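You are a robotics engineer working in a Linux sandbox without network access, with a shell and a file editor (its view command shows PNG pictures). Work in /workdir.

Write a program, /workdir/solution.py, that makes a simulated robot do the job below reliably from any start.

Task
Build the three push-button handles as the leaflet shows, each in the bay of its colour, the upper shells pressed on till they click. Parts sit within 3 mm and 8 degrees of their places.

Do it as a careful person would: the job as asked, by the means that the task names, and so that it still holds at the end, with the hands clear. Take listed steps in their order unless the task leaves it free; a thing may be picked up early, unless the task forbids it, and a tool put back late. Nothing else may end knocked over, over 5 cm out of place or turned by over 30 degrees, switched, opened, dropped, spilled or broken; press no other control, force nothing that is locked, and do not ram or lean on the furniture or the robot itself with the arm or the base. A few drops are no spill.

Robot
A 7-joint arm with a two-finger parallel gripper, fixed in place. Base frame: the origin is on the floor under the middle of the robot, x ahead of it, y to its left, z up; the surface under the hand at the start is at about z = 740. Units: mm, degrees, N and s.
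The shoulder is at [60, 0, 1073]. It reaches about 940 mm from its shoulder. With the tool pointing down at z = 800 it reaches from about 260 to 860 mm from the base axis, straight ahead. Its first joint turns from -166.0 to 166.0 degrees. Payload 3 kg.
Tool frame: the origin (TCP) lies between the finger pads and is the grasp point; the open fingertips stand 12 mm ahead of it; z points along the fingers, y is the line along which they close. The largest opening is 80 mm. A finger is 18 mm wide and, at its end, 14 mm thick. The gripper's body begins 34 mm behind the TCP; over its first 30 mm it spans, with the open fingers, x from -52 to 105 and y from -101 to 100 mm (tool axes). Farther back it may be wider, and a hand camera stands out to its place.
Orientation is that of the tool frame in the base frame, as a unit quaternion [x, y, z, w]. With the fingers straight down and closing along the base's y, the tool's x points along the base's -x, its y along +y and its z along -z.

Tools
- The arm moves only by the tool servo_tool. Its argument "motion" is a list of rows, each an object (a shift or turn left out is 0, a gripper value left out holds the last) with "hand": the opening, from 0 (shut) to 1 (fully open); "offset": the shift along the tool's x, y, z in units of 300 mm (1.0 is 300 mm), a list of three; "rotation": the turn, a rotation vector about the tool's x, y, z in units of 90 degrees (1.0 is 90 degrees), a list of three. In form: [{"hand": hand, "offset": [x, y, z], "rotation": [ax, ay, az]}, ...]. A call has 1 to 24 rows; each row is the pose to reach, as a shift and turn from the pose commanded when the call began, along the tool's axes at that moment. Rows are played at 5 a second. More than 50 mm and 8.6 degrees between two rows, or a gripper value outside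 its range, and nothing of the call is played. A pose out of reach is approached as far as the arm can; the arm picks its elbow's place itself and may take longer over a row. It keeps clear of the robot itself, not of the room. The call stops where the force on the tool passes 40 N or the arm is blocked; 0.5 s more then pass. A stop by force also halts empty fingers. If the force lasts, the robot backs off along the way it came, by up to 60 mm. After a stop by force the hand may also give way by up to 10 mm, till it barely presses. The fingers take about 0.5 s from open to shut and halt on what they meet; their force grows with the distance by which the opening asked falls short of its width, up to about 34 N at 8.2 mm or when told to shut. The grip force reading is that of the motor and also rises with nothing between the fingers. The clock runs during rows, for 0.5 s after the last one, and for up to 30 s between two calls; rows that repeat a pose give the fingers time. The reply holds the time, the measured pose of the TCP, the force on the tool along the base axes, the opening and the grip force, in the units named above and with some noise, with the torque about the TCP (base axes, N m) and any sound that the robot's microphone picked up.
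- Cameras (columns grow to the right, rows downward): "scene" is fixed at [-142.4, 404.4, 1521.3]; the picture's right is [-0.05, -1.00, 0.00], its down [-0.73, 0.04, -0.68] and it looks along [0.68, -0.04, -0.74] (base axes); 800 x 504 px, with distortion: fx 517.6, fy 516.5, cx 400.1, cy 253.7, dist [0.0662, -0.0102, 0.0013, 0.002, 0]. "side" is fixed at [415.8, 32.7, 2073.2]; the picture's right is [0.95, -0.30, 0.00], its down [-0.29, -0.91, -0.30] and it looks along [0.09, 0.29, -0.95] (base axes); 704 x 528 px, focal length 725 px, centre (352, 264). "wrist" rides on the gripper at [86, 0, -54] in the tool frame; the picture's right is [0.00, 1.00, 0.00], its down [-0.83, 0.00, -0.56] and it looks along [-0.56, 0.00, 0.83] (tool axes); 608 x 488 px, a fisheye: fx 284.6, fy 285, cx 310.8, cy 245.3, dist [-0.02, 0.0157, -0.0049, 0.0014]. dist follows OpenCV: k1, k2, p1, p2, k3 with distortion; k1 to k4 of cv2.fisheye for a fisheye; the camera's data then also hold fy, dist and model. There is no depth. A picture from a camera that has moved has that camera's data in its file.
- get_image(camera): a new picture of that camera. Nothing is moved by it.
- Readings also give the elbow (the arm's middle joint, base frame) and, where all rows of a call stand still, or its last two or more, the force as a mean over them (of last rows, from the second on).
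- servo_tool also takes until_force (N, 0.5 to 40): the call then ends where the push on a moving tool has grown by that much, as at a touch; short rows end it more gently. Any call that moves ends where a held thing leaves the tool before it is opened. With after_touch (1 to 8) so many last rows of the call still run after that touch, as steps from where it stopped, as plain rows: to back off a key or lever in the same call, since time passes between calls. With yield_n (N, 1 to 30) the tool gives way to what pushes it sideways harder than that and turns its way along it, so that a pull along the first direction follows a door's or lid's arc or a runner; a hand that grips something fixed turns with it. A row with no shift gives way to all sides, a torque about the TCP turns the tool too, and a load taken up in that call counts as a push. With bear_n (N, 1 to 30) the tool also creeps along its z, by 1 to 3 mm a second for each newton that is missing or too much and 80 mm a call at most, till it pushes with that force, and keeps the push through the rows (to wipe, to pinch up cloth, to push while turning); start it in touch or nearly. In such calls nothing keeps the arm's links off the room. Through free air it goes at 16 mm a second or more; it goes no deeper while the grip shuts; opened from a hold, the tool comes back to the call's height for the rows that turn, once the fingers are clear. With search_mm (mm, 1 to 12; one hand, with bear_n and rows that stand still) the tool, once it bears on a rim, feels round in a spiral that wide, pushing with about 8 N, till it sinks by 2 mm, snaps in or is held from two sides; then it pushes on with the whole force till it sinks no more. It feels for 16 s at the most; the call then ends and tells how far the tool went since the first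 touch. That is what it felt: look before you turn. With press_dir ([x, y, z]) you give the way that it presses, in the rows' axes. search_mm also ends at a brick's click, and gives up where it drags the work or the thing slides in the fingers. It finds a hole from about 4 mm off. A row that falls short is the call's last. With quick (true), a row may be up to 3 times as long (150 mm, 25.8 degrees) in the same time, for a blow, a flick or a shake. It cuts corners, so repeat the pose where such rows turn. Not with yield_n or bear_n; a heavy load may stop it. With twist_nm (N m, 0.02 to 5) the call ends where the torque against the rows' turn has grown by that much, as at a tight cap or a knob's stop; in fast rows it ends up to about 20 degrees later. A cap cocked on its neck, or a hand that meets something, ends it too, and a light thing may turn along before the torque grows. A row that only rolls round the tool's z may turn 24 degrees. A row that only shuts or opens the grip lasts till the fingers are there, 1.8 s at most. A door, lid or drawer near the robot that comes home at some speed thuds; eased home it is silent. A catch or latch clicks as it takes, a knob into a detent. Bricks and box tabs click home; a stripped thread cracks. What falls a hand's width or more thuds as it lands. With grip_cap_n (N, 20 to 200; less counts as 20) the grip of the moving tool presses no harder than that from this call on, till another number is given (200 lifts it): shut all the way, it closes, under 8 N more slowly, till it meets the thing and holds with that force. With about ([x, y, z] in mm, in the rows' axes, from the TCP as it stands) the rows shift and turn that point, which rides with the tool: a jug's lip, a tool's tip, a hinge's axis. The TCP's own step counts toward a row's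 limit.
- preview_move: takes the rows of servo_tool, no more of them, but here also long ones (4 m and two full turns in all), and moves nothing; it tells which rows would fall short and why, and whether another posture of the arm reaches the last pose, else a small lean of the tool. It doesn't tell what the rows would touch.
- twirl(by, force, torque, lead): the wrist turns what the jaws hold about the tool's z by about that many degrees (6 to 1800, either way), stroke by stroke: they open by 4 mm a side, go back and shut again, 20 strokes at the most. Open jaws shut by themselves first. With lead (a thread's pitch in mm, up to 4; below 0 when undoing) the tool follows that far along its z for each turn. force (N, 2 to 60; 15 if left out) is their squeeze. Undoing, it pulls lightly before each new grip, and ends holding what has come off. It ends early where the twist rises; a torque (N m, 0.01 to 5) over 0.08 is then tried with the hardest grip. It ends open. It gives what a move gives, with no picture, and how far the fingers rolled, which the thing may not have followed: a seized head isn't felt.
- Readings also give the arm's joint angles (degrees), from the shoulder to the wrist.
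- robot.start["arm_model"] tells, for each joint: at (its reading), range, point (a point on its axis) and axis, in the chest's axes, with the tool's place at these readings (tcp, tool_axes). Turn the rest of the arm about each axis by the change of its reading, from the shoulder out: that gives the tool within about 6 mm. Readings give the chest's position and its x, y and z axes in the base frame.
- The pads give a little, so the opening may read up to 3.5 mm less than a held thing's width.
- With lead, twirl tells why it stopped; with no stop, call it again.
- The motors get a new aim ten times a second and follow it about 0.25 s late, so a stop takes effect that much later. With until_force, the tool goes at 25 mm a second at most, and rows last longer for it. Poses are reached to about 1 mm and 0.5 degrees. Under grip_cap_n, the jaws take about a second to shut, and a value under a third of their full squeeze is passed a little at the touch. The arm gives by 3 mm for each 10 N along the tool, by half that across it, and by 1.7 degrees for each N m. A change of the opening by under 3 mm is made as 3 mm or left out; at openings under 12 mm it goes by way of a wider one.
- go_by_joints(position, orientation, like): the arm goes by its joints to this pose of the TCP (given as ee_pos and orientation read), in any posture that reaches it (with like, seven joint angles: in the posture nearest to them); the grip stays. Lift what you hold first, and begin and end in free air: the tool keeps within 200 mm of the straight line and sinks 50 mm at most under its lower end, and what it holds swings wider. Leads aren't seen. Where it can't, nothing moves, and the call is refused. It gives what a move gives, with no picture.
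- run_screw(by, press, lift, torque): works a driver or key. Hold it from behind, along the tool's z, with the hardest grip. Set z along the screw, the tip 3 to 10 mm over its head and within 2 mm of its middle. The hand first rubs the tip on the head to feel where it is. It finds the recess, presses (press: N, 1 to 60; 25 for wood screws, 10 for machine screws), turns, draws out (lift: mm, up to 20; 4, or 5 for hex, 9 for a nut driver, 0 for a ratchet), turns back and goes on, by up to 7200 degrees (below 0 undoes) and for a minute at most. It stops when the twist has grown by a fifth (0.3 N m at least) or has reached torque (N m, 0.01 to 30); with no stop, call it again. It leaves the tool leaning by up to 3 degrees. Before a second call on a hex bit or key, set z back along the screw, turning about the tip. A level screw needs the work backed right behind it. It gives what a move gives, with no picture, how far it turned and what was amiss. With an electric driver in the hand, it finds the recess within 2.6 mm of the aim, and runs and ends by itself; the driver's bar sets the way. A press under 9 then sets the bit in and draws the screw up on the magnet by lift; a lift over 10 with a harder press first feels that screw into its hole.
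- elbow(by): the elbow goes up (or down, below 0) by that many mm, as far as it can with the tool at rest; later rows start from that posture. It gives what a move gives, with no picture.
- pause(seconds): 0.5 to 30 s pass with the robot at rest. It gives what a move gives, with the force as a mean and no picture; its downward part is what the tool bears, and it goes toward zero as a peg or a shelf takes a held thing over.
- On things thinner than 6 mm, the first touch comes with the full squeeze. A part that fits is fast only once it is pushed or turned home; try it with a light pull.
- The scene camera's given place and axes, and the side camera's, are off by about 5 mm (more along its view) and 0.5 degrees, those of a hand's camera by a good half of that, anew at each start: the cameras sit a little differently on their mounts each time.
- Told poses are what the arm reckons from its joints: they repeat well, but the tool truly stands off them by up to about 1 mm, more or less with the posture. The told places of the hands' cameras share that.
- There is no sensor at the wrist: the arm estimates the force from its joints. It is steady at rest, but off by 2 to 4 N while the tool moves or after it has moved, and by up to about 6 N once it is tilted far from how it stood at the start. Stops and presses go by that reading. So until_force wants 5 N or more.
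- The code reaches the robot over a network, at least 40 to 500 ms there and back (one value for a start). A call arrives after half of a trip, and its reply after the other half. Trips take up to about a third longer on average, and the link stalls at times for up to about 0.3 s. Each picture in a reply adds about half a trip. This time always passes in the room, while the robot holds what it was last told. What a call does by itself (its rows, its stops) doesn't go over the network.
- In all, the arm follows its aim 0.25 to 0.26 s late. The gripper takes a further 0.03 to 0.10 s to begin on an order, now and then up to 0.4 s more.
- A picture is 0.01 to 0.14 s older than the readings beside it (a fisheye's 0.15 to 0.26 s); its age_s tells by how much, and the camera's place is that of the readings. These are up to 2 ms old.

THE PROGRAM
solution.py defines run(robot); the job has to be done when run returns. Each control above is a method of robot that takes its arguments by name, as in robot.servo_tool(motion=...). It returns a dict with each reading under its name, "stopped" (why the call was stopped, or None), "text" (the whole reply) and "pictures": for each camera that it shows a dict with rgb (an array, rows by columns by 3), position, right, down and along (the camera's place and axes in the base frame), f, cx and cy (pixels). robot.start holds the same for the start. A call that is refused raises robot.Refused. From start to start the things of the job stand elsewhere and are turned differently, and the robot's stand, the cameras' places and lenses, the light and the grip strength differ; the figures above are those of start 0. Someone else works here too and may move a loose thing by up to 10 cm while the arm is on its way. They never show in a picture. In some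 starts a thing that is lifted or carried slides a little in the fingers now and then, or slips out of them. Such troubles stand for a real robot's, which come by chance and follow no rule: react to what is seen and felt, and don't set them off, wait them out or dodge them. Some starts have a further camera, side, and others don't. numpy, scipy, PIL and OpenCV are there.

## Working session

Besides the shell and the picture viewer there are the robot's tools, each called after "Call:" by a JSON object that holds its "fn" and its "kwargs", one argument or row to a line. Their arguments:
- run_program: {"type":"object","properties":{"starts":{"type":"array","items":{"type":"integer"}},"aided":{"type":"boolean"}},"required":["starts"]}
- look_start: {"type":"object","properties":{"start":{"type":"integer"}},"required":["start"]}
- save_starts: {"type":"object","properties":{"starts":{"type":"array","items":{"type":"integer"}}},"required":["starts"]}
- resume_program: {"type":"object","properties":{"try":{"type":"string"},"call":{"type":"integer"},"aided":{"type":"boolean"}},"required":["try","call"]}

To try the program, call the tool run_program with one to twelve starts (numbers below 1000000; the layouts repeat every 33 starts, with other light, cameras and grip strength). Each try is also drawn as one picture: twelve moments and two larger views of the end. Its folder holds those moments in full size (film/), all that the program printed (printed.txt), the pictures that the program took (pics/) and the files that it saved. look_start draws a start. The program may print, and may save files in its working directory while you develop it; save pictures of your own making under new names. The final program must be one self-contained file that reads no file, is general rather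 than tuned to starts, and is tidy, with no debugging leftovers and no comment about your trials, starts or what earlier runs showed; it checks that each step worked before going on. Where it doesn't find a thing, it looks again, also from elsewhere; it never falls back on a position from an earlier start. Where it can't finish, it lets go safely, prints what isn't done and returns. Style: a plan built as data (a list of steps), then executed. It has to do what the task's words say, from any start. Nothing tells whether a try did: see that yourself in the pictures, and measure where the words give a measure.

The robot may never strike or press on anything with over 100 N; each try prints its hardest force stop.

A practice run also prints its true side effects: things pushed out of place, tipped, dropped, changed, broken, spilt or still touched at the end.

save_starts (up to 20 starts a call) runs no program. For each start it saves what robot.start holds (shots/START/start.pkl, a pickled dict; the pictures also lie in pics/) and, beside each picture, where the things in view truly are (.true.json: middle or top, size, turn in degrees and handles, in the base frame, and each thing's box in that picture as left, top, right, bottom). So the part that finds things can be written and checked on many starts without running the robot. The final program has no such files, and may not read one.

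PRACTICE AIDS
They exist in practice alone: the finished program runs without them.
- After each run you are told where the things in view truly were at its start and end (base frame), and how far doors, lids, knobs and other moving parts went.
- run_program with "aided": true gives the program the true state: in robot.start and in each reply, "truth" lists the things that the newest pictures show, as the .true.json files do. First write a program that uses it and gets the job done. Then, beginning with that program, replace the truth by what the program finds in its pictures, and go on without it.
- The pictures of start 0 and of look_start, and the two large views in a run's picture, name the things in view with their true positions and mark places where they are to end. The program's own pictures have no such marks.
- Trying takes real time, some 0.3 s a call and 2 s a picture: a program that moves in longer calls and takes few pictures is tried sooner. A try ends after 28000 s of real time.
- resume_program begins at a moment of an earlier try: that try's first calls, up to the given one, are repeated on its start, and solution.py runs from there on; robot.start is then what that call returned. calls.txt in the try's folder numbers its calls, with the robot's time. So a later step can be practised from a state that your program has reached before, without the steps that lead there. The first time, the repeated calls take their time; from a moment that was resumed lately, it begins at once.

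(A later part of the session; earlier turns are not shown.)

```bash
cd /workdir; cat src/e_fit.py src/f_colour.py src/g_kin.py src/h_bench.py src/i_arm.py
```

```text
# ---------------------------------------------------------------- fitting shapes to the edges in pictures


SWELL = 0.2  # by how much bevels and glare may make a thing look thicker or thinner


class Match:
    """The edges of a shape at pose T, each paired with the likeliest edge of the picture."""

    def __init__(self, view, shape, T, reach, blockers=()):
        index, outline = shape.seen(apply(inv(T), view.eye))
        points = apply(T, shape.points[index])
        pixels = view.project(points)
        keep = view.shows(pixels)
        for other, where in blockers:
            back = inv(where)
            keep &= ~other.hides(apply(back, points), apply(back, view.eye), 0.3)
        self.index, self.outline, self.points, pixels = index[keep], outline[keep], points[keep], pixels[keep]
        slopes = (view.project(self.points[:, None] + 0.1 * np.eye(3)) - pixels[:, None]) / 0.1
        tangent = np.einsum("ni,nij->nj", shape.along[self.index] @ T[:3, :3].T, slopes)
        self.length = np.linalg.norm(tangent, axis=1) * shape.length[self.index]
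        n = unit(tangent[:, ::-1] * (1, -1))
        self.slope = np.einsum("nij,nj->ni", slopes, n)
        self.outward = np.sum(self.slope * (unit(shape.left + shape.right)[self.index] @ T[:3, :3].T), 1)
        steps = np.arange(-math.ceil(reach) - 1, math.ceil(reach) + 2)
        tensor = view.sample(pixels[:, None] + steps[:, None] * n[:, None], view.tensor)
        across = np.einsum("nsk,nk->ns", tensor, np.c_[n[:, 0] ** 2, 2 * n[:, 0] * n[:, 1], n[:, 1] ** 2])
        straight = (across / (tensor[..., 0] + tensor[..., 2] + 1e-7))[:, 1:-1]
        g = np.sqrt(np.maximum(across, 0))
        before, here, after = g[:, :-2], g[:, 1:-1], g[:, 2:]
        offset = steps[1:-1] + np.clip((after - before) / (2 * (2 * here - before - after) + 1e-7), -0.5, 0.5)
        quality = ((here >= before) & (here > after)) * straight ** 2 * here ** 2 / (here ** 2 + 0.018 ** 2)
        best = (quality * here ** 0.35 * np.exp(-(offset / reach) ** 2)).argmax(1)
        rows = np.arange(len(best))
        self.offset, self.quality = offset[rows, best], quality[rows, best]
        self.weight = self.length * self.quality / (1 + (self.offset / (0.4 * reach)) ** 2) ** 1.5
        self.hit = self.quality * np.exp(-0.5 * (self.offset / 0.8) ** 2)

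    def rows(self, T):
        """How the offsets change when the shape shifts along and turns about the axes of T."""
        return np.c_[self.slope @ T[:3, :3], np.cross(self.points - T[:3, 3], self.slope) @ T[:3, :3]]


def adjust(views, shape, T, reaches, mm=30.0, degrees=30.0, blockers=(), slack=0.5):
    """The pose near T at which a shape's edges lie on those of the pictures, and the pose that each picture sees.

    mm, degrees: how far it may be from T, along and about the base axes; slack: how far a camera's place may be off.
    """
    count, middle = len(views), shape.middle
    spreads = np.r_[np.broadcast_to(mm, 3), np.radians(np.broadcast_to(degrees, 3)), [slack] * 3 * count, SWELL]
    prior, centre, start, x = np.diag(spreads ** -2.0), apply(T, middle), T, np.zeros(len(spreads))
    seen = [T] * count
    for reach in reaches:
        H, b = prior.copy(), -prior @ x
        for k, view in enumerate(views):
            m = Match(view, shape, seen[k], reach, blockers)
            J = np.zeros((len(m.offset), len(x)))
            J[:, :6], J[:, 6 + 3 * k:9 + 3 * k], J[:, -1] = m.rows(pose(apply(T, middle))), m.slope, m.outward
            weight = m.weight / max(1.0, reach / 2) ** 2
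            H, b = H + J.T @ (J * weight[:, None]), b + J.T @ (weight * (m.offset - x[-1] * m.outward))
        x = x + np.linalg.solve(H, b)
        T = about(centre, twist(x[:6])) @ start
        seen = [pose(offset) @ T for offset in x[6:-1].reshape(-1, 3)]
    return T, seen


def agreement(views, shape, T, blockers=()):
    """The share of the shape's visible edges that the pictures show there."""
    matches = [Match(view, shape, T, 2, blockers) for view in views]
    return sum(m.hit @ m.length for m in matches) / (sum(m.length.sum() for m in matches) + 20)


def calibrate(views, T):
    """How the camera sits on its mount, and the jig's pose, from pictures taken with the hand turned.

    Each picture is allowed a small error of its own, as the arm stands a little off its told pose.
    """
    mount, own = np.eye(4), np.zeros((len(views), 6))
    prior = np.diag([1e-1] * 3 + [1e4] * 3 + [1e-3] * 6)
    loose = np.diag(np.repeat([0.4, math.radians(0.1)], 3) ** -2)
    for reach in (16, 16, 14, 12, 10, 8, 6, 6, 5, 4, 3, 2.5, 2, 2, 2):
        H, b, kept = prior.copy(), np.zeros(12), []
        for view, error in zip(views, own):
            view.pose = view.told @ mount @ twist(error)
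            m = Match(view, JIG if reach < 3 else BARE_JIG, T, reach)
            J, weight = np.c_[-m.rows(view.pose), m.rows(T)], m.weight / min(9, max(1, reach / 2) ** 2)
            Hk, bk = J.T @ (J * weight[:, None]), J.T @ (weight * m.offset)
            give, pull = np.linalg.inv(Hk[:6, :6] + loose), bk[:6] - loose @ error
            H, b = H + Hk - Hk[:, :6] @ give @ Hk[:6], b + bk - Hk[:, :6] @ give @ pull
            kept.append((give, pull, Hk[:6]))
        step = np.linalg.solve(H, b)
        own += [give @ (pull - tie @ step) for give, pull, tie in kept]
        mount, T = mount @ twist(step[:6]), T @ twist(step[6:])
    for view, error in zip(views, own):
        view.pose = view.told @ mount @ twist(error)
    return mount, T


# ---------------------------------------------------------------- colours, and finding the jig by them

WARM = np.array([0.6, -0.8], np.float32)


def colour_shares(tint):
    """How much each pixel looks like each of the colours on the bench."""
    a, b = tint[..., 0], tint[..., 1]
    warmth = tint @ WARM
    red, teal = ramp(a + 0.8 * b, 0.2, 0.45), ramp(-a, 0.2, 0.45)
    yellow = ramp(-b - 0.6 * np.maximum(a, 0), 0.42, 0.62)
    plain = ramp(warmth, 0.25, 0.1)
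    return {"red": red, "teal": teal, "yellow": yellow, "grey": plain * (1 - teal) * (1 - red),
            "wood": np.clip(1 - red - teal - yellow - plain, 0, 1)}


def spot_jig(view, level, warmth):
    """The likeliest rough pose of the grey plate with its three labels, and a score from 0 to 1.

    warmth: the colour cast supposed for the camera.
    """
    cell = 4.0
    places = grid(np.arange(-400, 1050, cell), np.arange(-1000, 1000, cell), level + PLATE)
    pixels = view.project(places)
    shown = view.shows(pixels) & ((places - view.eye) @ view.pose[:3, 2] > 0)
    tint = view.tint(pixels) - warmth * WARM
    shares = {k: np.where(shown, s, 0.25).astype(np.float32) for k, s in colour_shares(tint).items()}
    around = [a + (b - a) * u for a, b in rectangle((-72, 72), (-110, 110), 0) for u in np.arange(0, 1, 0.1)]
    pattern = [("grey", grid(np.arange(-36, 57, 8), np.arange(-92, 93, 12)), 0.375), ("wood", np.array(around), 0.25)]
    pattern += [(c, grid([-52.5], BAY_Y[c] + np.arange(-12, 13, 4)), 0.125) for c in COLOURS]
    labelled = cv2.dilate(shares["red"] + shares["teal"], np.ones((51, 51))) > 0.5
    likely = labelled & (cv2.blur(shares["grey"], (25, 25)) > 0.45)
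    likely[:35] = likely[-35:] = likely[:, :35] = likely[:, -35:] = False
    cells = np.flatnonzero(likely)
    best = (0.0, None)
    for yaw in range(0, 360, 4) if len(cells) else ():
        score = 0
        for colour, points, weight in pattern:
            steps = np.round(apply(turn(Z, yaw), points.reshape(-1, 3)) / cell).astype(int) @ (shown.shape[1], 1, 0)
            score = score + weight * shares[colour].ravel()[cells[:, None] + steps].mean(1)
        if score.max() > best[0]:
            best = (score.max(), pose(places.reshape(-1, 3)[cells[score.argmax()]]) @ turn(Z, yaw))
    return best


def spot_jig_in(view):
    return max((spot_jig(view, TABLE_LEVEL, warmth) for warmth in (0.06, 0.18)), key=lambda found: found[0])

# ---------------------------------------------------------------- the arm's joints


class Kinematics:
    """The arm's links for any joint angles, and joint angles with the elbow up for any tool pose."""

    def __init__(self, start):
        model = start["arm_model"]
        chest = pose(start["chest position"], np.array(start["chest axes"], float).T)
        self.at = np.radians(model["at"])
        self.range = np.radians(model["range"])
        self.axes = unit(np.array(model["axis"]) @ chest[:3, :3].T)
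        self.points = apply(chest, model["point"])
        self.tool = tool_pose(start)
        self.cross = np.cross(np.eye(3)[None], self.axes[:, None])
        self.shoulder, elbow, wrist = self.points[[0, 3, 5]]
        self.stretched = np.linalg.norm(elbow - self.shoulder) + np.linalg.norm(wrist - elbow)
        self.wrist = apply(inv(self.tool), wrist)

    def spare_reach(self, tools):
        """By how much the arm could stretch farther than it has to for each tool pose."""
        x, y, z = np.einsum("nij,ni->jn", tools[:, :3, :3], self.shoulder - tools[:, :3, 3])
        return self.stretched - np.hypot(np.hypot(x, y) - np.hypot(*self.wrist[:2]), z - self.wrist[2])

    def chain(self, q):
        """For postures q (n x 7, radians): the joints' points and axes, and the tool's poses."""
        angle = (q - self.at)[..., None, None]
        turns = np.eye(3) + np.sin(angle) * self.cross + (1 - np.cos(angle)) * (self.cross @ self.cross)
        R, t = np.tile(np.eye(3), (len(q), 1, 1)), np.zeros((len(q), 3))
        points, axes = np.empty((len(q), 7, 3)), np.empty((len(q), 7, 3))
        for j in range(7):
            points[:, j], axes[:, j] = R @ self.points[j] + t, R @ self.axes[j]
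            R = R @ turns[:, j]
            t = points[:, j] - R @ self.points[j]
        T = np.tile(np.eye(4), (len(q), 1, 1))
        T[:, :3, :3], T[:, :3, 3] = R @ self.tool[:3, :3], R @ self.tool[:3, 3] + t
        return points, axes, T

    def solve(self, goals):
        """Postures for tool poses, and whether each one reaches its pose."""
        goals = np.asarray(goals).reshape(-1, 4, 4)
        out = goals[:, :3, 3] - 200 * goals[:, :3, 2] - self.shoulder
        q = np.tile(np.radians([0.0, 30, 0, 100, 0, 50, 0]), (len(goals), 1))
        q[:, 0] = np.arctan2(out[:, 1], out[:, 0])
        rest = self.chain(q)[2][:, :3, :3].transpose(0, 2, 1) @ goals[:, :3, :3]
        roll = np.arctan2(rest[:, 1, 0] - rest[:, 0, 1], rest[:, 0, 0] + rest[:, 1, 1])
        middle = self.range[6].mean()
        q[:, 6] = (roll - middle + np.pi) % (2 * np.pi) - np.pi + middle
        low, high = self.range[:, 0] + 0.06, self.range[:, 1] - 0.06
        low[3], low[5] = math.radians(31), low[5] + 0.1
        free = [0, 1, 3, 4, 5, 6]
        for step in range(21):
            points, axes, T = self.chain(q)
            error = np.c_[goals[:, :3, 3] - T[:, :3, 3],
                          200 * Rotation.from_matrix(goals[:, :3, :3] @ T[:, :3, :3].transpose(0, 2, 1)).as_rotvec()]
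            if step == 20 or np.abs(error).max() < 0.02:
                break
            J = np.concatenate([np.cross(axes, T[:, None, :3, 3] - points), 200 * axes], 2)[:, free]
            move = np.linalg.solve(J @ J.transpose(0, 2, 1) + 30 * np.eye(6), J @ error[..., None])[..., 0]
            q[:, free] += move / np.maximum(1, np.abs(move).max(1, keepdims=True) / 0.5)
            q = np.clip(q, low, high)
        return q, np.abs(error).max(1) < 0.5


# ---------------------------------------------------------------- the bench and the room that the hand needs
# The furniture is given in the jig's frame: the jig is screwed to the bench.

TABLE = ((-390, 195), (-412, 352))
FURNITURE = [
    box((-470, 520), (-560, -425), (-PLATE, 2000)),  # side wall
    box((430, 520), (-560, 800), (-PLATE, 2000)),  # back wall
    box((-92, 113), (356, 487), (-PLATE, 2)),  # the other kit's board
    box((-76, -36), (370, 410), (0, 23)),  # its cap
    box((-7, 25), (374, 406), (0, 49)),  # its runner
    box((63, 85), (379, 401), (0, 27)),  # its sleeve
    box((-80, 95), (425, 480), (0, 45)),  # its other parts
    box((-70, 70), (515, 700), (-PLATE, 40)),  # its jig
]
OTHER_LEAFLET = shift(197, 566, -PLATE)

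FINGER_SKIN = np.vstack([skin(fingers(0)[:1], 4)[0], skin(fingers(0)[1:3], 8)[0]])
BODY_SKIN = np.vstack([
    skin([np.vstack([box((-20, 20), (-101, 101), (-34,)), box((-31, 31), (-101, 101), (-70, -100))])], 13)[0],
    skin([box((72, 107), (-20, 20), (-83, -49)), box((-52, -29), (-17, 17), (-83, -47)),
          box((30, 75), (-8, 8), (-100, -65))], 13)[0],
    skin([np.vstack([ring(1, z) * (48, 92, 1) for z in (-100, -160)]),
          np.vstack([ring(52, z) for z in (-160, -275)])], 30)[0]])
BALL = unit(np.array([p for p in itertools.product((-1, 0, 1), repeat=3) if any(p)]))
FOREARM = np.array([(0, 0, 56), (0, 78, 55), (70, 85, 42), (140, 55, 50), (220, 0, 60)])  # balls: back, aside, radius
CAMERA = np.array([86.0, 0, -54])


def finger_points(gap):
    one = FINGER_SKIN + (0, gap / 2, 0)
    return np.vstack([one, one * (1, -1, 1)])


class Relief:
    """The height of everything on the bench, in sixteenths of a millimetre on a millimetre grid in the jig's frame."""

    ORIGIN = np.array([-470, -560])

    def __init__(self, frame, heights=None):
        self.frame, self.back = frame, inv(frame)
        self.heights = np.full((990, 1360), -16 * PLATE, np.int16) if heights is None else heights
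        self.widened = {0: self.heights}

    def plus(self, pieces):
        """A copy with further convex pieces (base frame) standing on it."""
        heights = self.heights.copy()
        for piece in pieces:
            hull = ConvexHull(apply(self.back, piece) - np.r_[self.ORIGIN, 0])
            low = np.maximum(np.floor(hull.min_bound[:2]), 0).astype(int)
            high = np.minimum(np.ceil(hull.max_bound[:2]) + 1, heights.shape).astype(int)
            if (high <= low).any():
                continue
            x, y = np.ogrid[low[0]:high[0], low[1]:high[1]]
            top = np.full(high - low, hull.max_bound[2], np.float32)
            for a, b, c, d in hull.equations[hull.equations[:, 2] > 0.02]:
                np.minimum(top, -(a * x + b * y + d) / c, out=top)
            inside = np.zeros(top.shape, np.uint8)
            outline = cv2.convexHull(np.round(16 * (hull.points[:, :2] - low)[:, ::-1]).astype(np.int32))
            cv2.fillConvexPoly(inside, outline, 1, shift=4)
            window = heights[low[0]:high[0], low[1]:high[1]]
            np.maximum(window, np.round(16 * top.clip(-PLATE)).astype(np.int16), out=window, where=inside > 0)
        return Relief(self.frame, heights)

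    def above(self, points, radius=0):
        """How high each point stands over all that is within a radius of it."""
        if radius not in self.widened:
            disc = cv2.getStructuringElement(cv2.MORPH_ELLIPSE, (2 * radius + 1,) * 2)
            self.widened[radius] = cv2.dilate(self.heights, disc)
        local = apply(self.back, points)
        cell = np.clip(local[..., :2] - self.ORIGIN + 0.5, 0, np.array(self.heights.shape) - 1).astype(int)
        return local[..., 2] - self.widened[radius][cell[..., 0], cell[..., 1]] / 16

    def free_radius(self, spots):
        """How far it is from spots of the bare table (jig's frame) to the nearest thing."""
        distance = cv2.distanceTransform((self.heights < 8 - 16 * PLATE).astype(np.uint8), cv2.DIST_L2, 5)
        return distance[tuple((spots[:, :2] - self.ORIGIN).astype(int).T)]

    def clears(self, poses, points, radius, height):
        return self.above(spread(poses, points), radius).min(1) >= height

# ---------------------------------------------------------------- moving


class Stuck(Exception):
    """A step could not be done this time."""


class NoWay(Stuck):
    """The hand has no free way to a pose."""


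class Arm:
    """Moves of the tool, all given as poses in the base frame."""

    def __init__(self, robot):
        self.robot = robot
        self.kinematics = Kinematics(robot.start)
        self.reading, self.aim = robot.start, tool_pose(robot.start)
        self.tool_from_camera = inv(View(robot.start["pictures"]["wrist"]).told) @ self.aim
        self.mount, self.cast, self.clicks = None, (0, 0), 0

    @property
    def at(self):
        return tool_pose(self.reading)

    @property
    def gap(self):
        return min(self.reading["finger_gap"], 80.0)

    def note(self, reading, aim):
        """Take in the reply to a move toward a pose; tells whether the move ran to its end."""
        self.reading = reading
        self.clicks += any(sound in str(reading.get("heard")) for sound in ("snap", "click"))
        self.aim = self.at if reading["stopped"] or apart(aim, self.at)[0] > 15 else aim
        return not reading["stopped"]

    def line(self, goal, step=30.0, gap=None, **options):
        """Go straight to a pose; tells whether the move ran to its end."""
        while True:
            change = inv(self.aim) @ goal
            offset, rotation = change[:3, 3], np.degrees(rotvec(change))
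            n = max(1, math.ceil(np.linalg.norm(offset) / step), math.ceil(np.linalg.norm(rotation) / 6))
            shares = np.arange(1, min(n, 24) + 1) / n
            rows = [{"offset": (offset * k / 300).tolist(), "rotation": (rotation * k / 90).tolist()} for k in shares]
            if gap is not None:
                rows[0]["hand"] = gap / 80
            aim = self.aim @ twist(np.r_[offset, np.radians(rotation)] * shares[-1])
            ended = self.note(self.robot.servo_tool(motion=rows, **options), aim)
            if n <= 24 or not ended or self.aim is not aim:
                return ended

    def set_gap(self, *gaps):
        """Move the fingers through these openings in turn."""
        self.note(self.robot.servo_tool(motion=[{"hand": min(1.0, gap / 80)} for gap in gaps]), self.aim)

    def rise(self, height):
        return self.line(shift(0, 0, height) @ self.aim, 12)

    def bear(self, move, force):
        """Bear down with a force for a moment, and keep it up through a level move."""
        offset, down = move @ self.aim[:3, :3], (-self.aim[2, :3]).tolist()
        rows = [{"offset": (offset * share / 300).tolist()} for share in np.linspace(-0.3, 1, 24).clip(0)]
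        self.reading = self.robot.servo_tool(motion=rows, bear_n=force, press_dir=down)
        self.aim = self.at

    def feel_round(self, width):
        """Bear down lightly and feel round in a spiral till the held part sinks."""
        down = -self.aim[2, :3]
        self.note(self.robot.servo_tool(motion=[{}, {}], bear_n=8, search_mm=width, press_dir=down.tolist()), self.aim)
        self.aim = self.at

    def picture(self):
        self.note(self.robot.pause(seconds=0.5), self.aim)
        return View(self.robot.get_image(camera="wrist")["pictures"]["wrist"], self)

    def links_clear(self, relief, postures, margin):
        """Whether the wrist and the forearm keep off everything in each posture."""
        points, axes, _ = self.kinematics.chain(postures)
        balls = [(points[:, 4] - back * axes[:, 4] + aside * axes[:, 5])[:, None] + radius * BALL
                 for back, aside, radius in FOREARM]
        return relief.above(np.concatenate(balls, 1), 12).min(1) >= margin

    def reaches(self, relief, tools):
        """Which tool poses the arm can take with its links clear."""
        if not len(tools):
            return np.zeros(0, bool)
        postures, fine = self.kinematics.solve(tools)
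        return fine & self.links_clear(relief, postures, 14)

    def way_is_free(self, relief, postures, points):
        """Whether a move by the joints through these postures keeps clear, or no less so than its ends are."""
        legs = [np.linspace(a, b, 8 + int(np.abs(b - a).max() * 25)) for a, b in zip(postures, postures[1:])]
        tools = [self.kinematics.chain(leg)[2] for leg in legs]
        for way in (T[:, :3, 3] for T in tools):
            strays = np.linalg.norm(way - np.linspace(way[0], way[-1], len(way)), axis=1).max()
            if strays > 185 or way[:, 2].min() < way[[0, -1], 2].min() - 42:
                return False
        moved = spread(np.concatenate(tools), points)
        for radius, height in ((4, 4), (12, 12)):
            slack = relief.above(moved, radius).min(1)
            if slack.min() < height <= slack[[0, -1]].min():
                return False
        return relief.above(moved, 1).min() > 1 and self.links_clear(relief, np.vstack(legs), 4).all()

    def route(self, relief, goal, rise, detour):
        """The stops on a way to a pose, with their postures; None if one is out of reach.

        rise: how far the hand goes straight up first and straight down last, where it can;
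        detour: go by way of the room over the middle of the bench, with the hand upright.
        """
        ends = np.array([self.at, goal])
        raised = shift(0, 0, rise) @ ends
        stops = list(np.where(self.kinematics.solve(raised)[1][:, None, None], raised, ends))
        if detour:
            middle = apply(relief.frame, (-130, 0, 130 + rise))
            stops[1:1] = [pose(np.r_[0.35 * T[:2, 3] + 0.65 * middle[:2], middle[2]], align(T[:3, 2], -Z)[:3, :3] @ T[:3, :3])
                          for T in ends]
        postures, fine = self.kinematics.solve(stops)
        if apart(stops[0], self.at)[0] < 1:
            postures[0] = np.radians(self.reading["joint angles"])
        return (stops, postures) if fine[1:].all() else None

    def travel(self, relief, goal, load=None):
        """Go to a pose through free air, over everything between; load: points of what the fingers hold."""
        points = np.vstack([finger_points(self.gap)[::3], BODY_SKIN] + ([] if load is None else [load]))
        for detour, rise in ((False, 0), (False, 25), (False, 60), (True, 0), (False, 120), (True, 25), (True, 70)):
            route = self.route(relief, goal, rise, detour)
            if route and self.way_is_free(relief, route[1], points):
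                try:
                    return self.follow(*route, goal)
                except self.robot.Refused:
                    pass
        raise NoWay("no free way for the hand")

    def follow(self, stops, postures, goal):
        if apart(stops[0], self.at)[0] > 1 and not self.line(stops[0]):
            raise Stuck("the hand met something on its way up")
        for stop, posture in zip(stops[1:], postures[1:]):
            reading = self.robot.go_by_joints(position=stop[:3, 3].tolist(), like=np.degrees(posture).tolist(),
                                              orientation=Rotation.from_matrix(stop[:3, :3]).as_quat().tolist())
            if not self.note(reading, stop):
                raise Stuck("the hand met something on its way")
        if apart(stops[-1], goal)[0] > 1 and not self.line(goal):
            raise Stuck("the hand met something on its way down")
```

```bash
cd /workdir; cat src/j_find.py
```

```text
# ---------------------------------------------------------------- finding the boards and the parts

SCREWS = [ring(5.5, 0, x, 10) + (0, y, 0) for x in (-54, 54) for y in (-92, 92)]
BINS = 8


def fill(layer, view, points, value):
    pixels = np.clip(view.project(points), -2000, 2000)
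    cv2.fillConvexPoly(layer, cv2.convexHull(np.round(pixels * 8).astype(np.int32)), value, shift=3)


def traced(view, T, sides):
    """The outline in the picture (in eighths of a pixel) of as much of a flat face as lies ahead of the camera."""
    corners = []
    for a, b in apply(inv(view.pose) @ T, sides):
        if a[2] > 1:
            corners.append(a)
        if (a[2] > 1) != (b[2] > 1):
            corners.append(a + (b - a) * (1 - a[2]) / (b[2] - a[2]))
    if not corners:
        return []
    outline = np.vstack([np.linspace(a, b, 40) for a, b in loop(corners)])
    return [np.round(8 * view.lens(outline)).astype(np.int32)]


def surroundings(layer, where):
    """At each pixel, the usual value of a layer on the marked pixels round about."""
    size = layer.shape[::-1]
    overall = np.median(layer[where > 0]) if where.any() else layer.mean()

    def smooth(values):
        small = cv2.resize(values.astype(np.float32), None, fx=1 / 8, fy=1 / 8, interpolation=cv2.INTER_AREA)
        return cv2.resize(cv2.GaussianBlur(small, (0, 0), 3), size)

    return ((smooth(layer * where) + 0.01 * overall) / (smooth(where) + 0.01)).astype(np.float32)


class Evidence:
    """What a picture shows beyond the bench, the jig and the things that are known already."""

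    def __init__(self, view, bench, parts):
        self.view = view
        self.open, self.plate, self.lines, self.labels, hollow = (np.zeros_like(view.usable) for _ in range(5))
        self.mark_furniture(bench)
        for part in parts:
            if part.bay and part.kind.name == "lower":
                hollow |= self.covered(part)
            else:
                self.explain(part)
        tint = view.tint()
        light, warmth = view.image.mean(2, np.float32), tint @ WARM
        shares = colour_shares(tint)
        coloured = np.maximum.reduce([shares[c] for c in COLOURS])
        bare_wood = self.open * (1 - self.plate) * (shares["wood"] > 0.8)
        inside = cv2.erode(hollow, np.ones((9, 9), np.uint8))
        foreign = cv2.dilate(inside * (coloured < 0.5), np.ones((5, 5), np.uint8))
        self.lines, self.plate = np.where(hollow, 1 - foreign, self.lines), self.plate * (1 - inside)
        plain = ramp(surroundings(warmth, bare_wood) - warmth, 0.07, 0.18) * (1 - coloured)
        shade = light / surroundings(light, bare_wood)
        plate_shade = light / surroundings(light, self.open * self.plate * (1 - self.lines))
        dark = np.where(self.plate, ramp(plate_shade, 0.5, 0.35), ramp(shade, 0.9, 0.65) * (0.3 + 0.7 * plain))
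        dark = dark * (1 - coloured)
        dull = (1 - self.lines) * (0.6 * ramp(plate_shade, 0.95, 0.8) - 0.1)
        hole = ramp(shade, 0.7, 0.4)
        likings = {c: 2 * shares[c] - 1 for c in COLOURS}
        likings.update(dark=2 * dark - 1, hole=4 * hole - 1.5, brass=4 * shares["yellow"] - 1.5,
                       white=np.where(self.plate, -dark - coloured, 1.8 * plain - 0.8 - 1.5 * dark),
                       metal=np.where(self.plate, dull, 1.3 * plain - 0.3) - dark - coloured)
        for name in COLOURS + ("brass",):
            likings[name] = likings[name] * (1 - hollow)
        self.likings = {name: np.round(40 * layer * (1 - self.labels)).astype(np.int8) for name, layer in likings.items()}

    def mark_furniture(self, bench):
        """Mark where parts can show, where the jig's plate is, and the edges that the furniture makes."""
        view, jig, ends = self.view, bench.jig, tent(215)
        cv2.fillPoly(self.open, traced(view, jig, rectangle((-384, 330), (-407, 353), -PLATE)), 1, shift=3)
        for T in (bench.leaflet, jig @ OTHER_LEAFLET):
            for face in (*ends, np.vstack([ends[0, :2], ends[1, 1::-1]])):
                cv2.fillPoly(self.open, traced(view, T, loop(face)), 0, shift=3)
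        self.open &= view.usable
        for z in (0, -PLATE):
            cv2.fillPoly(self.plate, traced(view, jig, rectangle((-62, 62), (-100, 100), z)), 1, shift=3)
        for shape, T in [(JIG, jig)] + bench.boards:
            slab, *fittings = shape.pieces
            for z in (slab[:, 2].min(), slab[:, 2].max()):
                rim = rectangle(*np.c_[shape.low, shape.high][:2], z)
                cv2.polylines(self.lines, traced(view, T, rim), True, 1, 2, shift=3)
            for piece in fittings + (SCREWS if shape is JIG else []):
                fill(self.lines, view, apply(T, piece), 1)
        for y in BAY_Y.values():
            cv2.fillPoly(self.labels, traced(view, jig, rectangle((-59.5, -45.5), (y - 17, y + 17), 0)), 1, shift=3)
        self.lines = cv2.dilate(self.lines | self.labels, np.ones((3, 3), np.uint8))

    def covered(self, part):
        taken = np.zeros_like(self.open)
        for piece in part.pieces:
            fill(taken, self.view, piece, 1)
            fill(taken, self.view, piece + part.kind.seems * Z, 1)
        return cv2.dilate(taken, np.ones((5, 5), np.uint8))

    def explain(self, part):
        self.open &= 1 - self.covered(part)

    def liking(self, colour, window=np.s_[:, :]):
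        """From -1 to 1, how much more each pixel looks like this colour than like the ground that is there."""
        return self.likings[colour][window] / np.float32(40) * self.open[window]

    def busy(self, window=np.s_[:, :]):
        """From 0 to 1, how much of an edge there is at each pixel."""
        tensor = self.view.tensor[window].astype(np.float32)
        strength = tensor[..., 0] + tensor[..., 2]
        return strength / (strength + 0.03 ** 2)

    def edges(self, window):
        """For each direction, how near a new edge that runs across it is."""
        tensor = self.view.tensor[window].astype(np.float32)
        angle = np.arange(BINS) * np.pi / BINS
        across = tensor @ np.array([np.cos(angle) ** 2, np.sin(2 * angle), np.sin(angle) ** 2], np.float32)
        total = tensor[..., :1] + tensor[..., 2:]
        layers = (across / (total + 1e-7)) ** 3 * across / (across + 0.03 ** 2)
        fresh = (self.open[window] & (1 - self.lines[window]))[..., None]
        return cv2.GaussianBlur(np.where(fresh, layers - 0.15, 0).astype(np.float32), (0, 0), 1.3)

    def merit(self, point):
        """How well the picture shows the surroundings of a point."""
        view = self.view
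        around = point + 14 * np.vstack([np.eye(3), -np.eye(3)[:2]])
        sight = view.eye - point
        distance = np.linalg.norm(sight)
        return view.shows(view.project(around)).mean() ** 4 * ramp(sight[2] / distance, 0.25, 0.6) * 150 / distance


def best_views(evidence, point, count=3):
    """The few pictures that show a point best, from directions that differ."""
    merit = np.array([e.merit(point) for e in evidence])
    sights = unit([e.view.eye - point for e in evidence])
    chosen = []
    while len(chosen) < count and merit.max() > 0.12:
        chosen.append(evidence[merit.argmax()])
        merit = merit * ramp(np.linalg.norm(sights - sights[merit.argmax()], axis=1), 0.05, 0.5)
    return chosen


def fused(evidence, layers, places):
    """A map over places, averaged from the pictures that show each one from near by."""
    total = weights = 0
    for e, layer in zip(evidence, layers):
        pixels = e.view.project(places)
        weight = e.view.shows(pixels) * (170 / np.linalg.norm(places - e.view.eye, axis=-1)) ** 4
        total, weights = total + weight * e.view.sample(pixels, layer), weights + weight
    return (total / (weights + 0.03)).astype(np.float32)


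def step_scores(views, places, sides, yaws):
    """How well the pictures show a light thing at each of a grid of places, for each turn of it.

    sides: its outline as (from, to, weight), with the light on the left.
    """
    cell = np.linalg.norm(places[0, 1] - places[0, 0])
    slopes = weights = 0
    for view in views:
        pixels = view.project(places)
        light = cv2.GaussianBlur(np.log(view.sample(pixels).mean(-1) + 20), (0, 0), 1)
        shown = cv2.erode(view.shows(pixels).astype(np.uint8), np.ones((7, 7), np.uint8))
        weight = (shown * (170 / np.linalg.norm(places - view.eye, axis=-1)) ** 4)[..., None]
        slopes, weights = slopes + weight * np.tanh(np.stack(np.gradient(light), -1) / 0.06), weights + weight
    slopes = (slopes / (weights + 0.03)).astype(np.float32)
    half = math.ceil(max(np.linalg.norm(end) for side in sides for end in side[:2]) / cell) + 1
    scores = []
    for yaw in yaws:
        rim = np.zeros((2 * half + 1, 2 * half + 1, 2), np.float32)
        for a, b, weight in sides:
            i, j, _ = np.round(apply(turn(Z, yaw), np.linspace(a, b, 40)) / cell + half).astype(int).T
            np.add.at(rim, (i, j), apply(turn(Z, yaw + 90), unit(np.subtract(b, a)))[:2] * weight / 40)
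        scores.append(sum(cv2.filter2D(slopes[..., k], -1, rim[..., k], borderType=cv2.BORDER_CONSTANT) for k in (0, 1)))
    return np.array(scores)


def find_leaflet(views, jig):
    """The pose of the leaflet behind the jig, by the step in brightness along its foot."""
    places = apply(jig, grid(np.arange(40, 340, 3.0), np.arange(-430, 350, 3.0), 5 - PLATE))
    sides = [((0, 210, 0), (0, -210, 0), 1), ((0, 250, 0), (0, 212, 0), -0.09), ((0, -212, 0), (0, -250, 0), -0.09)]
    yaws = np.arange(-20, 21)
    scores = step_scores(views, places, sides, yaws)
    k, i, j = np.unravel_index(scores.argmax(), scores.shape)
    T = pose(places[i, j] - 5 * Z, jig[:3, :3]) @ turn(Z, yaws[k])
    near = [view for view in views if apply(inv(T), view.eye)[0] > -350]
    return adjust(near, LEAFLET, T, (12, 8, 6, 4, 3, 2, 2), (15, 15, 0.5), (0.1, 0.1, 3))[0]


def find_boards(views, jig):
    """The two light boards, by the step in brightness round their rims."""
    places = apply(jig, grid(np.arange(-400, 330, 3.0), np.arange(-430, 370, 3.0), 1))
    sides = [(a, b, 1) for a, b in rectangle((-110, 110), (-82.5, 82.5), 0)]
    scores, boards = step_scores(views, places, sides, range(0, 180, 3)), []
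    scores[:, np.linalg.norm(places - jig[:3, 3], axis=-1) < 120] = 0
    for _ in BOARDS:
        k, i, j = np.unravel_index(scores.argmax(), scores.shape)
        scores[:, np.linalg.norm(places - places[i, j], axis=-1) < 150] = 0
        near = sorted(views, key=lambda v: np.linalg.norm(v.eye - places[i, j]))[:6]
        near = [v for v in views if np.linalg.norm(v.eye - places[i, j]) < 330] or near
        T = pose(places[i, j], jig[:3, :3]) @ shift(0, 0, -9) @ turn(Z, 3 * k)
        T = adjust(near, BOARDS[0], T, (10, 8, 6), (10, 10, 0.02), (0.002, 0.002, 5))[0]
        tries = [(shape, adjust(near, shape, T @ turn(Z, flip), (6, 4, 2), (10, 10, 0.02), (0.002, 0.002, 5))[0])
                 for shape, flip in ((BOARDS[0], 0), (BOARDS[1], 0), (BOARDS[1], 180))]
        boards.append(max(tries, key=lambda t: agreement(near, *t) + 0.15 * (t[0] is BOARDS[1])))
    return boards


def attitudes(kind):
    """The ways a part may lie, turned about the vertical or propped up by an edge, with its lowest point at 0."""
    props = [turn(Y, a) for a in (-32, -16, 16, 32) + ((-48, 44) if kind.name == "socket" else ())]
    props += [turn(X, a) for a in (-20, 20)]
    props = props if kind.name != "catch" else [turn(axis, a) for axis in (X, Y) for a in (-28, 28)]
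    ways = kind.rests + [prop @ kind.rests[0] for prop in props if not kind.is_round]
    ways += [turn(Y, a) for a in (20, 75, 135) if kind.is_round]
    poses = []
    for way in ways:
        middle = apply(way, kind.shape.middle)
        way = shift(-middle[0], -middle[1], -apply(way, kind.shape.corners)[:, 2].min()) @ way
        spun = kind.is_round and abs(way[2, 2]) > 0.99
        poses += [turn(Z, yaw) @ way for yaw in range(0, 1 if spun else 360, 10 if kind.is_shell else 15)]
    return np.array(poses)


ATTITUDES = {name: attitudes(kind) for name, kind in KINDS.items()}


def guesses(kind, colour, evidence, point, levels, radius, count):
    """The likeliest rough poses of a part near a point, tried in every attitude and on each level."""
    shape = kind.shape
    poses = np.concatenate([shift(point[0], point[1], z) @ ATTITUDES[kind.name] for z in levels])
    moves = grid(*[np.linspace(-radius, radius, 2 * math.ceil(radius / 2.2) + 1)] * 2).reshape(-1, 3)
    moves = moves[np.linalg.norm(moves, axis=1) < 1.1 * radius]
    pick = np.random.default_rng(0)
    edge = pick.permutation(len(shape.points))[:170 if not kind.is_round else 300]
    spot = pick.permutation(len(kind.skin))[:170]
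    paints, paint = np.unique(kind.paint[spot], return_inverse=True)
    score = np.zeros((len(poses), len(moves)), np.float32)
    for e in evidence:
        view = e.view
        steps = np.round(view.project(point + moves) - view.project(point)).astype(int)
        points, spots = spread(poses, shape.points[edge]), spread(poses, kind.skin[spot])
        pixels, spot_pixels = view.project(points), view.project(spots)
        along = view.project(spread(poses, shape.points[edge] + shape.along[edge])) - pixels
        low, window = view.window(pixels, np.abs(steps).max() + 8)
        layers = [e.liking(colour if p == "own" else p, window) for p in paints]
        pad = np.abs(steps).max() + 1
        table = np.pad(np.dstack([e.edges(window)] + layers), ((pad, pad), (pad, pad), (0, 0)))
        sight = np.einsum("hi,hij->hj", unit(view.eye - point)[None], poses[:, :3, :3])
        a, b = sight @ shape.left[edge].T, sight @ shape.right[edge].T
        shown = (a * b < 0) | (shape.sharp[edge] & (np.minimum(a, b) > 0.15))
        scale = view.focal[0] / np.linalg.norm(view.eye - point)
        weight = np.c_[shown * np.linalg.norm(along, axis=-1) * shape.length[edge] * len(shape.points) / len(edge),
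                       np.maximum(sight @ kind.normals[spot].T, 0) * kind.patch * scale / 5 * len(kind.skin) / len(spot)]
        layer = np.c_[np.round(np.arctan2(along[..., 0], -along[..., 1]) * BINS / np.pi).astype(int) % BINS,
                      np.tile(BINS + paint, (len(poses), 1))]
        cells = np.clip(np.round(np.concatenate([pixels, spot_pixels], 1)) - low, 0, np.array(layers[0].shape[::-1]) - 1)
        cells = cells.astype(int) + pad
        strides = np.array([table.shape[2], table.shape[2] * table.shape[1]])
        index, offsets, table = cells @ strides + layer, steps @ strides, table.ravel()
        for h, used in enumerate(weight > 0):
            score[h] += weight[h, used].astype(np.float32) @ table[index[h, used, None] + offsets]
    found = []
    score = score - np.abs(score) * 0.1 * (poses[:, 2, 2:3] < 0.5) * kind.is_shell
    for h in np.argsort(-score.max(1)):
        T = pose(moves[score[h].argmax()]) @ poses[h]
        if all(differs(kind, T, other, 5, 25) for other in found):
            found.append(T)
            if len(found) == count:
                break
    return found


def mismatch(kind, A, B):
    """Distance and angle between two poses of a part, leaving out turns that change nothing."""
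    distance = np.linalg.norm(apply(A, kind.shape.middle) - apply(B, kind.shape.middle))
    if kind.is_round:
        return distance, math.degrees(math.acos(np.clip(A[:3, 2] @ B[:3, 2], -1, 1)))
    return distance, min(apart(A @ turn(X, roll), B)[1] for roll in range(0, 360 if kind.name == "socket" else 1, 90))


def differs(kind, A, B, mm, degrees):
    distance, angle = mismatch(kind, A, B)
    return distance > mm or angle > degrees


class Sighting:
    """A part's pose fitted to some pictures, with how well it accounts for them.

    level: the part lies flat on a top, so keep its tilt and, nearly, its height as they are given.
    """

    def __init__(self, kind, colour, T, evidence, level=False, reaches=(5, 4, 3, 2, 2)):
        self.kind, self.colour, self.level = kind, colour, level
        mm, degrees = ((3, 3, 0.7), (0.01, 0.01, 10)) if level else (3, 10)
        self.pose, seen = adjust([e.view for e in evidence], kind.shape, T, reaches, mm, degrees)
        each = np.array([self.weigh(e, T) for e, T in zip(evidence, seen)])
        hits, length, paint, area, stray, self.brass = each.sum(0)
        self.latest = each[-1, 0] / (each[-1, 1] + 20)
        self.edges, self.paint = hits / (length + 20), paint / (area + 1)
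        self.promise = self.edges + 0.5 * self.paint
        self.rating = hits - 0.3 * length + paint - stray
        self.rating += abs(self.rating) * (0.08 * level - 0.1 * (kind.is_shell and self.pose[2, 2] < 0.5))

    @property
    def middle(self):
        return apply(self.pose, self.kind.shape.middle)

    @property
    def true_pose(self):
        return shift(0, 0, -self.kind.seems) @ self.pose

    @property
    def clear(self):
        """Good enough to go by without a closer look."""
        return self.edges > 0.48 and self.rating > 150

    @property
    def fair(self):
        """Good enough to go by after a close look."""
        return self.edges > 0.39 and self.latest > 0.28 and self.promise > 0.38

    def weigh(self, e, T):
        view, kind = e.view, self.kind
        m = Match(view, kind.shape, T, 2)
        pixels = view.project(m.points)
        fresh = view.sample(pixels, e.open, False) * (1 - 0.75 * view.sample(pixels, e.lines, False))
        eye = apply(inv(T), view.eye)
        scale = view.focal[0] / np.linalg.norm(eye)
        corner, window = view.window(view.project(apply(T, kind.shape.corners)), 5 * scale)
        painted = np.zeros_like(e.open)
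        names = sorted({coat[0] for coat in kind.coats})
        for name, patch, facing in kind.coats:
            if facing is None or (eye - patch.mean(0)) @ facing > 0:
                fill(painted, view, apply(T, patch), names.index(name) + 1)
        paint = {name: e.liking(self.colour if name == "own" else name, window)[painted[window] == number].sum()
                 for number, name in enumerate(names, 1)}
        inside = (painted[window] * e.open[window] > 0).astype(np.uint8)
        away = cv2.distanceTransform((painted[window] == 0).astype(np.uint8), cv2.DIST_L2, 3) / scale
        main = self.colour if kind.is_shell else kind.coats[-1 if kind.name != "catch" else 1][0]
        beside = (away > 2) & (away < 5) & ((e.plate[window] == 0) | (main != "metal"))
        paint["spill"] = -1.5 * np.maximum(e.liking(main, window), 0)[beside].sum()
        area = inside.sum()
        for column, row in np.round(pixels - corner).astype(int):
            cv2.circle(inside, (column, row), round(1.3 * scale + 1), 0, -1)
        stray = (e.busy(window) * inside).sum()
        return np.array([(m.hit * fresh) @ m.length, fresh @ m.length, sum(paint.values()) / (5 * scale),
                         area / (5 * scale), stray / (5 * scale), paint.get("brass", 0) / scale ** 2])


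def nearest_rest(kind, T):
    """The nearest way of lying on a flat top: its number, the angle to it, and the pose so levelled."""
    up = T[2, :3]
    if kind.is_round:
        spins = [turn(Z, heading(up) - 180)]
    else:
        spins = [turn(X, roll) for roll in range(0, 360 if kind.name == "socket" else 1, 90)]
    options = [(number, apply(spin, rest[2, :3])) for number, rest in enumerate(kind.rests) for spin in spins]
    number, resting_up = max(options, key=lambda option: option[1] @ up)
    levelled = about(apply(T, kind.shape.middle), align(T[:3, :3] @ resting_up, Z)) @ T
    return number, apart(T, levelled)[1], levelled


def refine(kind, colour, evidence, levels, starts, reaches):
    """The best sighting to be had from some rough poses, either as it comes or laid level on a top."""
    found = []
    for sighting in sorted((Sighting(kind, colour, T, evidence, reaches=reaches) for T in starts), key=lambda s: -s.rating)[:3]:
        found.append(Sighting(kind, colour, sighting.pose, evidence))
        _, angle, levelled = nearest_rest(kind, found[-1].pose)
        if angle < (24 if kind.is_round else 5 if kind.is_shell else 10):
            drop = min(np.add(levels, kind.seems) - apply(levelled, kind.shape.corners)[:, 2].min(), key=abs)
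            found.append(Sighting(kind, colour, shift(0, 0, drop * (abs(drop) < 4)) @ levelled, evidence, level=True))
    return max(found, key=lambda s: s.rating)


def identify(kinds, colour, evidence, point, levels, radius, seeds=()):
    """The sighting that best accounts for what the pictures show near a point."""
    found = []
    for kind in kinds:
        starts = guesses(kind, colour, evidence, point, np.add(levels, kind.seems), radius, 8)
        starts += [shift(0, 0, kind.seems) @ T for T in seeds]
        found.append(refine(kind, colour, evidence, levels, starts, (6, 4, 3, 2, 2)))
    best = max(found, key=lambda s: s.rating)
    kind = best.kind
    angle, sound = (9, 0.66) if kind.is_shell else (20, 0.56)
    nudges = [T for axis in (X, Y, Z) for s in (1, -1) for T in (turn(axis, s * angle), pose(s * 4 * axis))]
    for _ in range(4):
        if best.edges > sound or best.promise < 0.2:
            break
        starts = [best.pose @ about(kind.shape.middle, nudge) for nudge in nudges] + [best.pose @ turn(Z, 180)]
        other = refine(kind, colour, evidence, levels, starts, (8, 6, 5, 4, 3, 2, 2))
        if other.rating < best.rating + 10:
            break
        best = other
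    return best


def levels_near(relief, point):
    """The heights of the tops that a part near a point may rest on."""
    around = point + grid(*[np.arange(-12, 13, 4)] * 2).reshape(-1, 3)
    heights = np.sort(around[:, 2] - relief.above(around))
    levels = [heights[0]]
    for z in heights[:-3]:
        if z > levels[-1] + 5:
            levels.append(z)
    return levels[:3]


def peaks(evidence, relief, colour, tried):
    """The places where the pictures most suggest a shell of this colour, or a small part if colour is None."""
    cell = 3.0
    places = apply(relief.frame, grid(np.arange(-388, 330, cell), np.arange(-412, 353, cell)))
    places[..., 2] += np.minimum(-relief.above(places), 1) + 10
    if colour:
        layers = (np.maximum(e.liking(colour), 0) for e in evidence)
    else:
        layers = (e.busy() * (1 - e.lines) * e.open + 0.5 * np.maximum(0, np.maximum(e.liking("dark"), e.liking("metal")))
                  for e in evidence)
    layers = (cv2.blur(layer, (5, 5)) for layer in layers)
    score = cv2.GaussianBlur(fused(evidence, layers, places), (0, 0), (13 if colour else 6) / cell)
    score[cv2.dilate(score, np.ones((5, 5))) > score] = 0
    for point in tried:
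        score[np.linalg.norm((places - point)[..., :2], axis=-1) < 8] = 0
    order = np.argsort(-score, axis=None)[:25]
    return [(score.flat[k], places.reshape(-1, 3)[k]) for k in order if score.flat[k] > 0.04]
```

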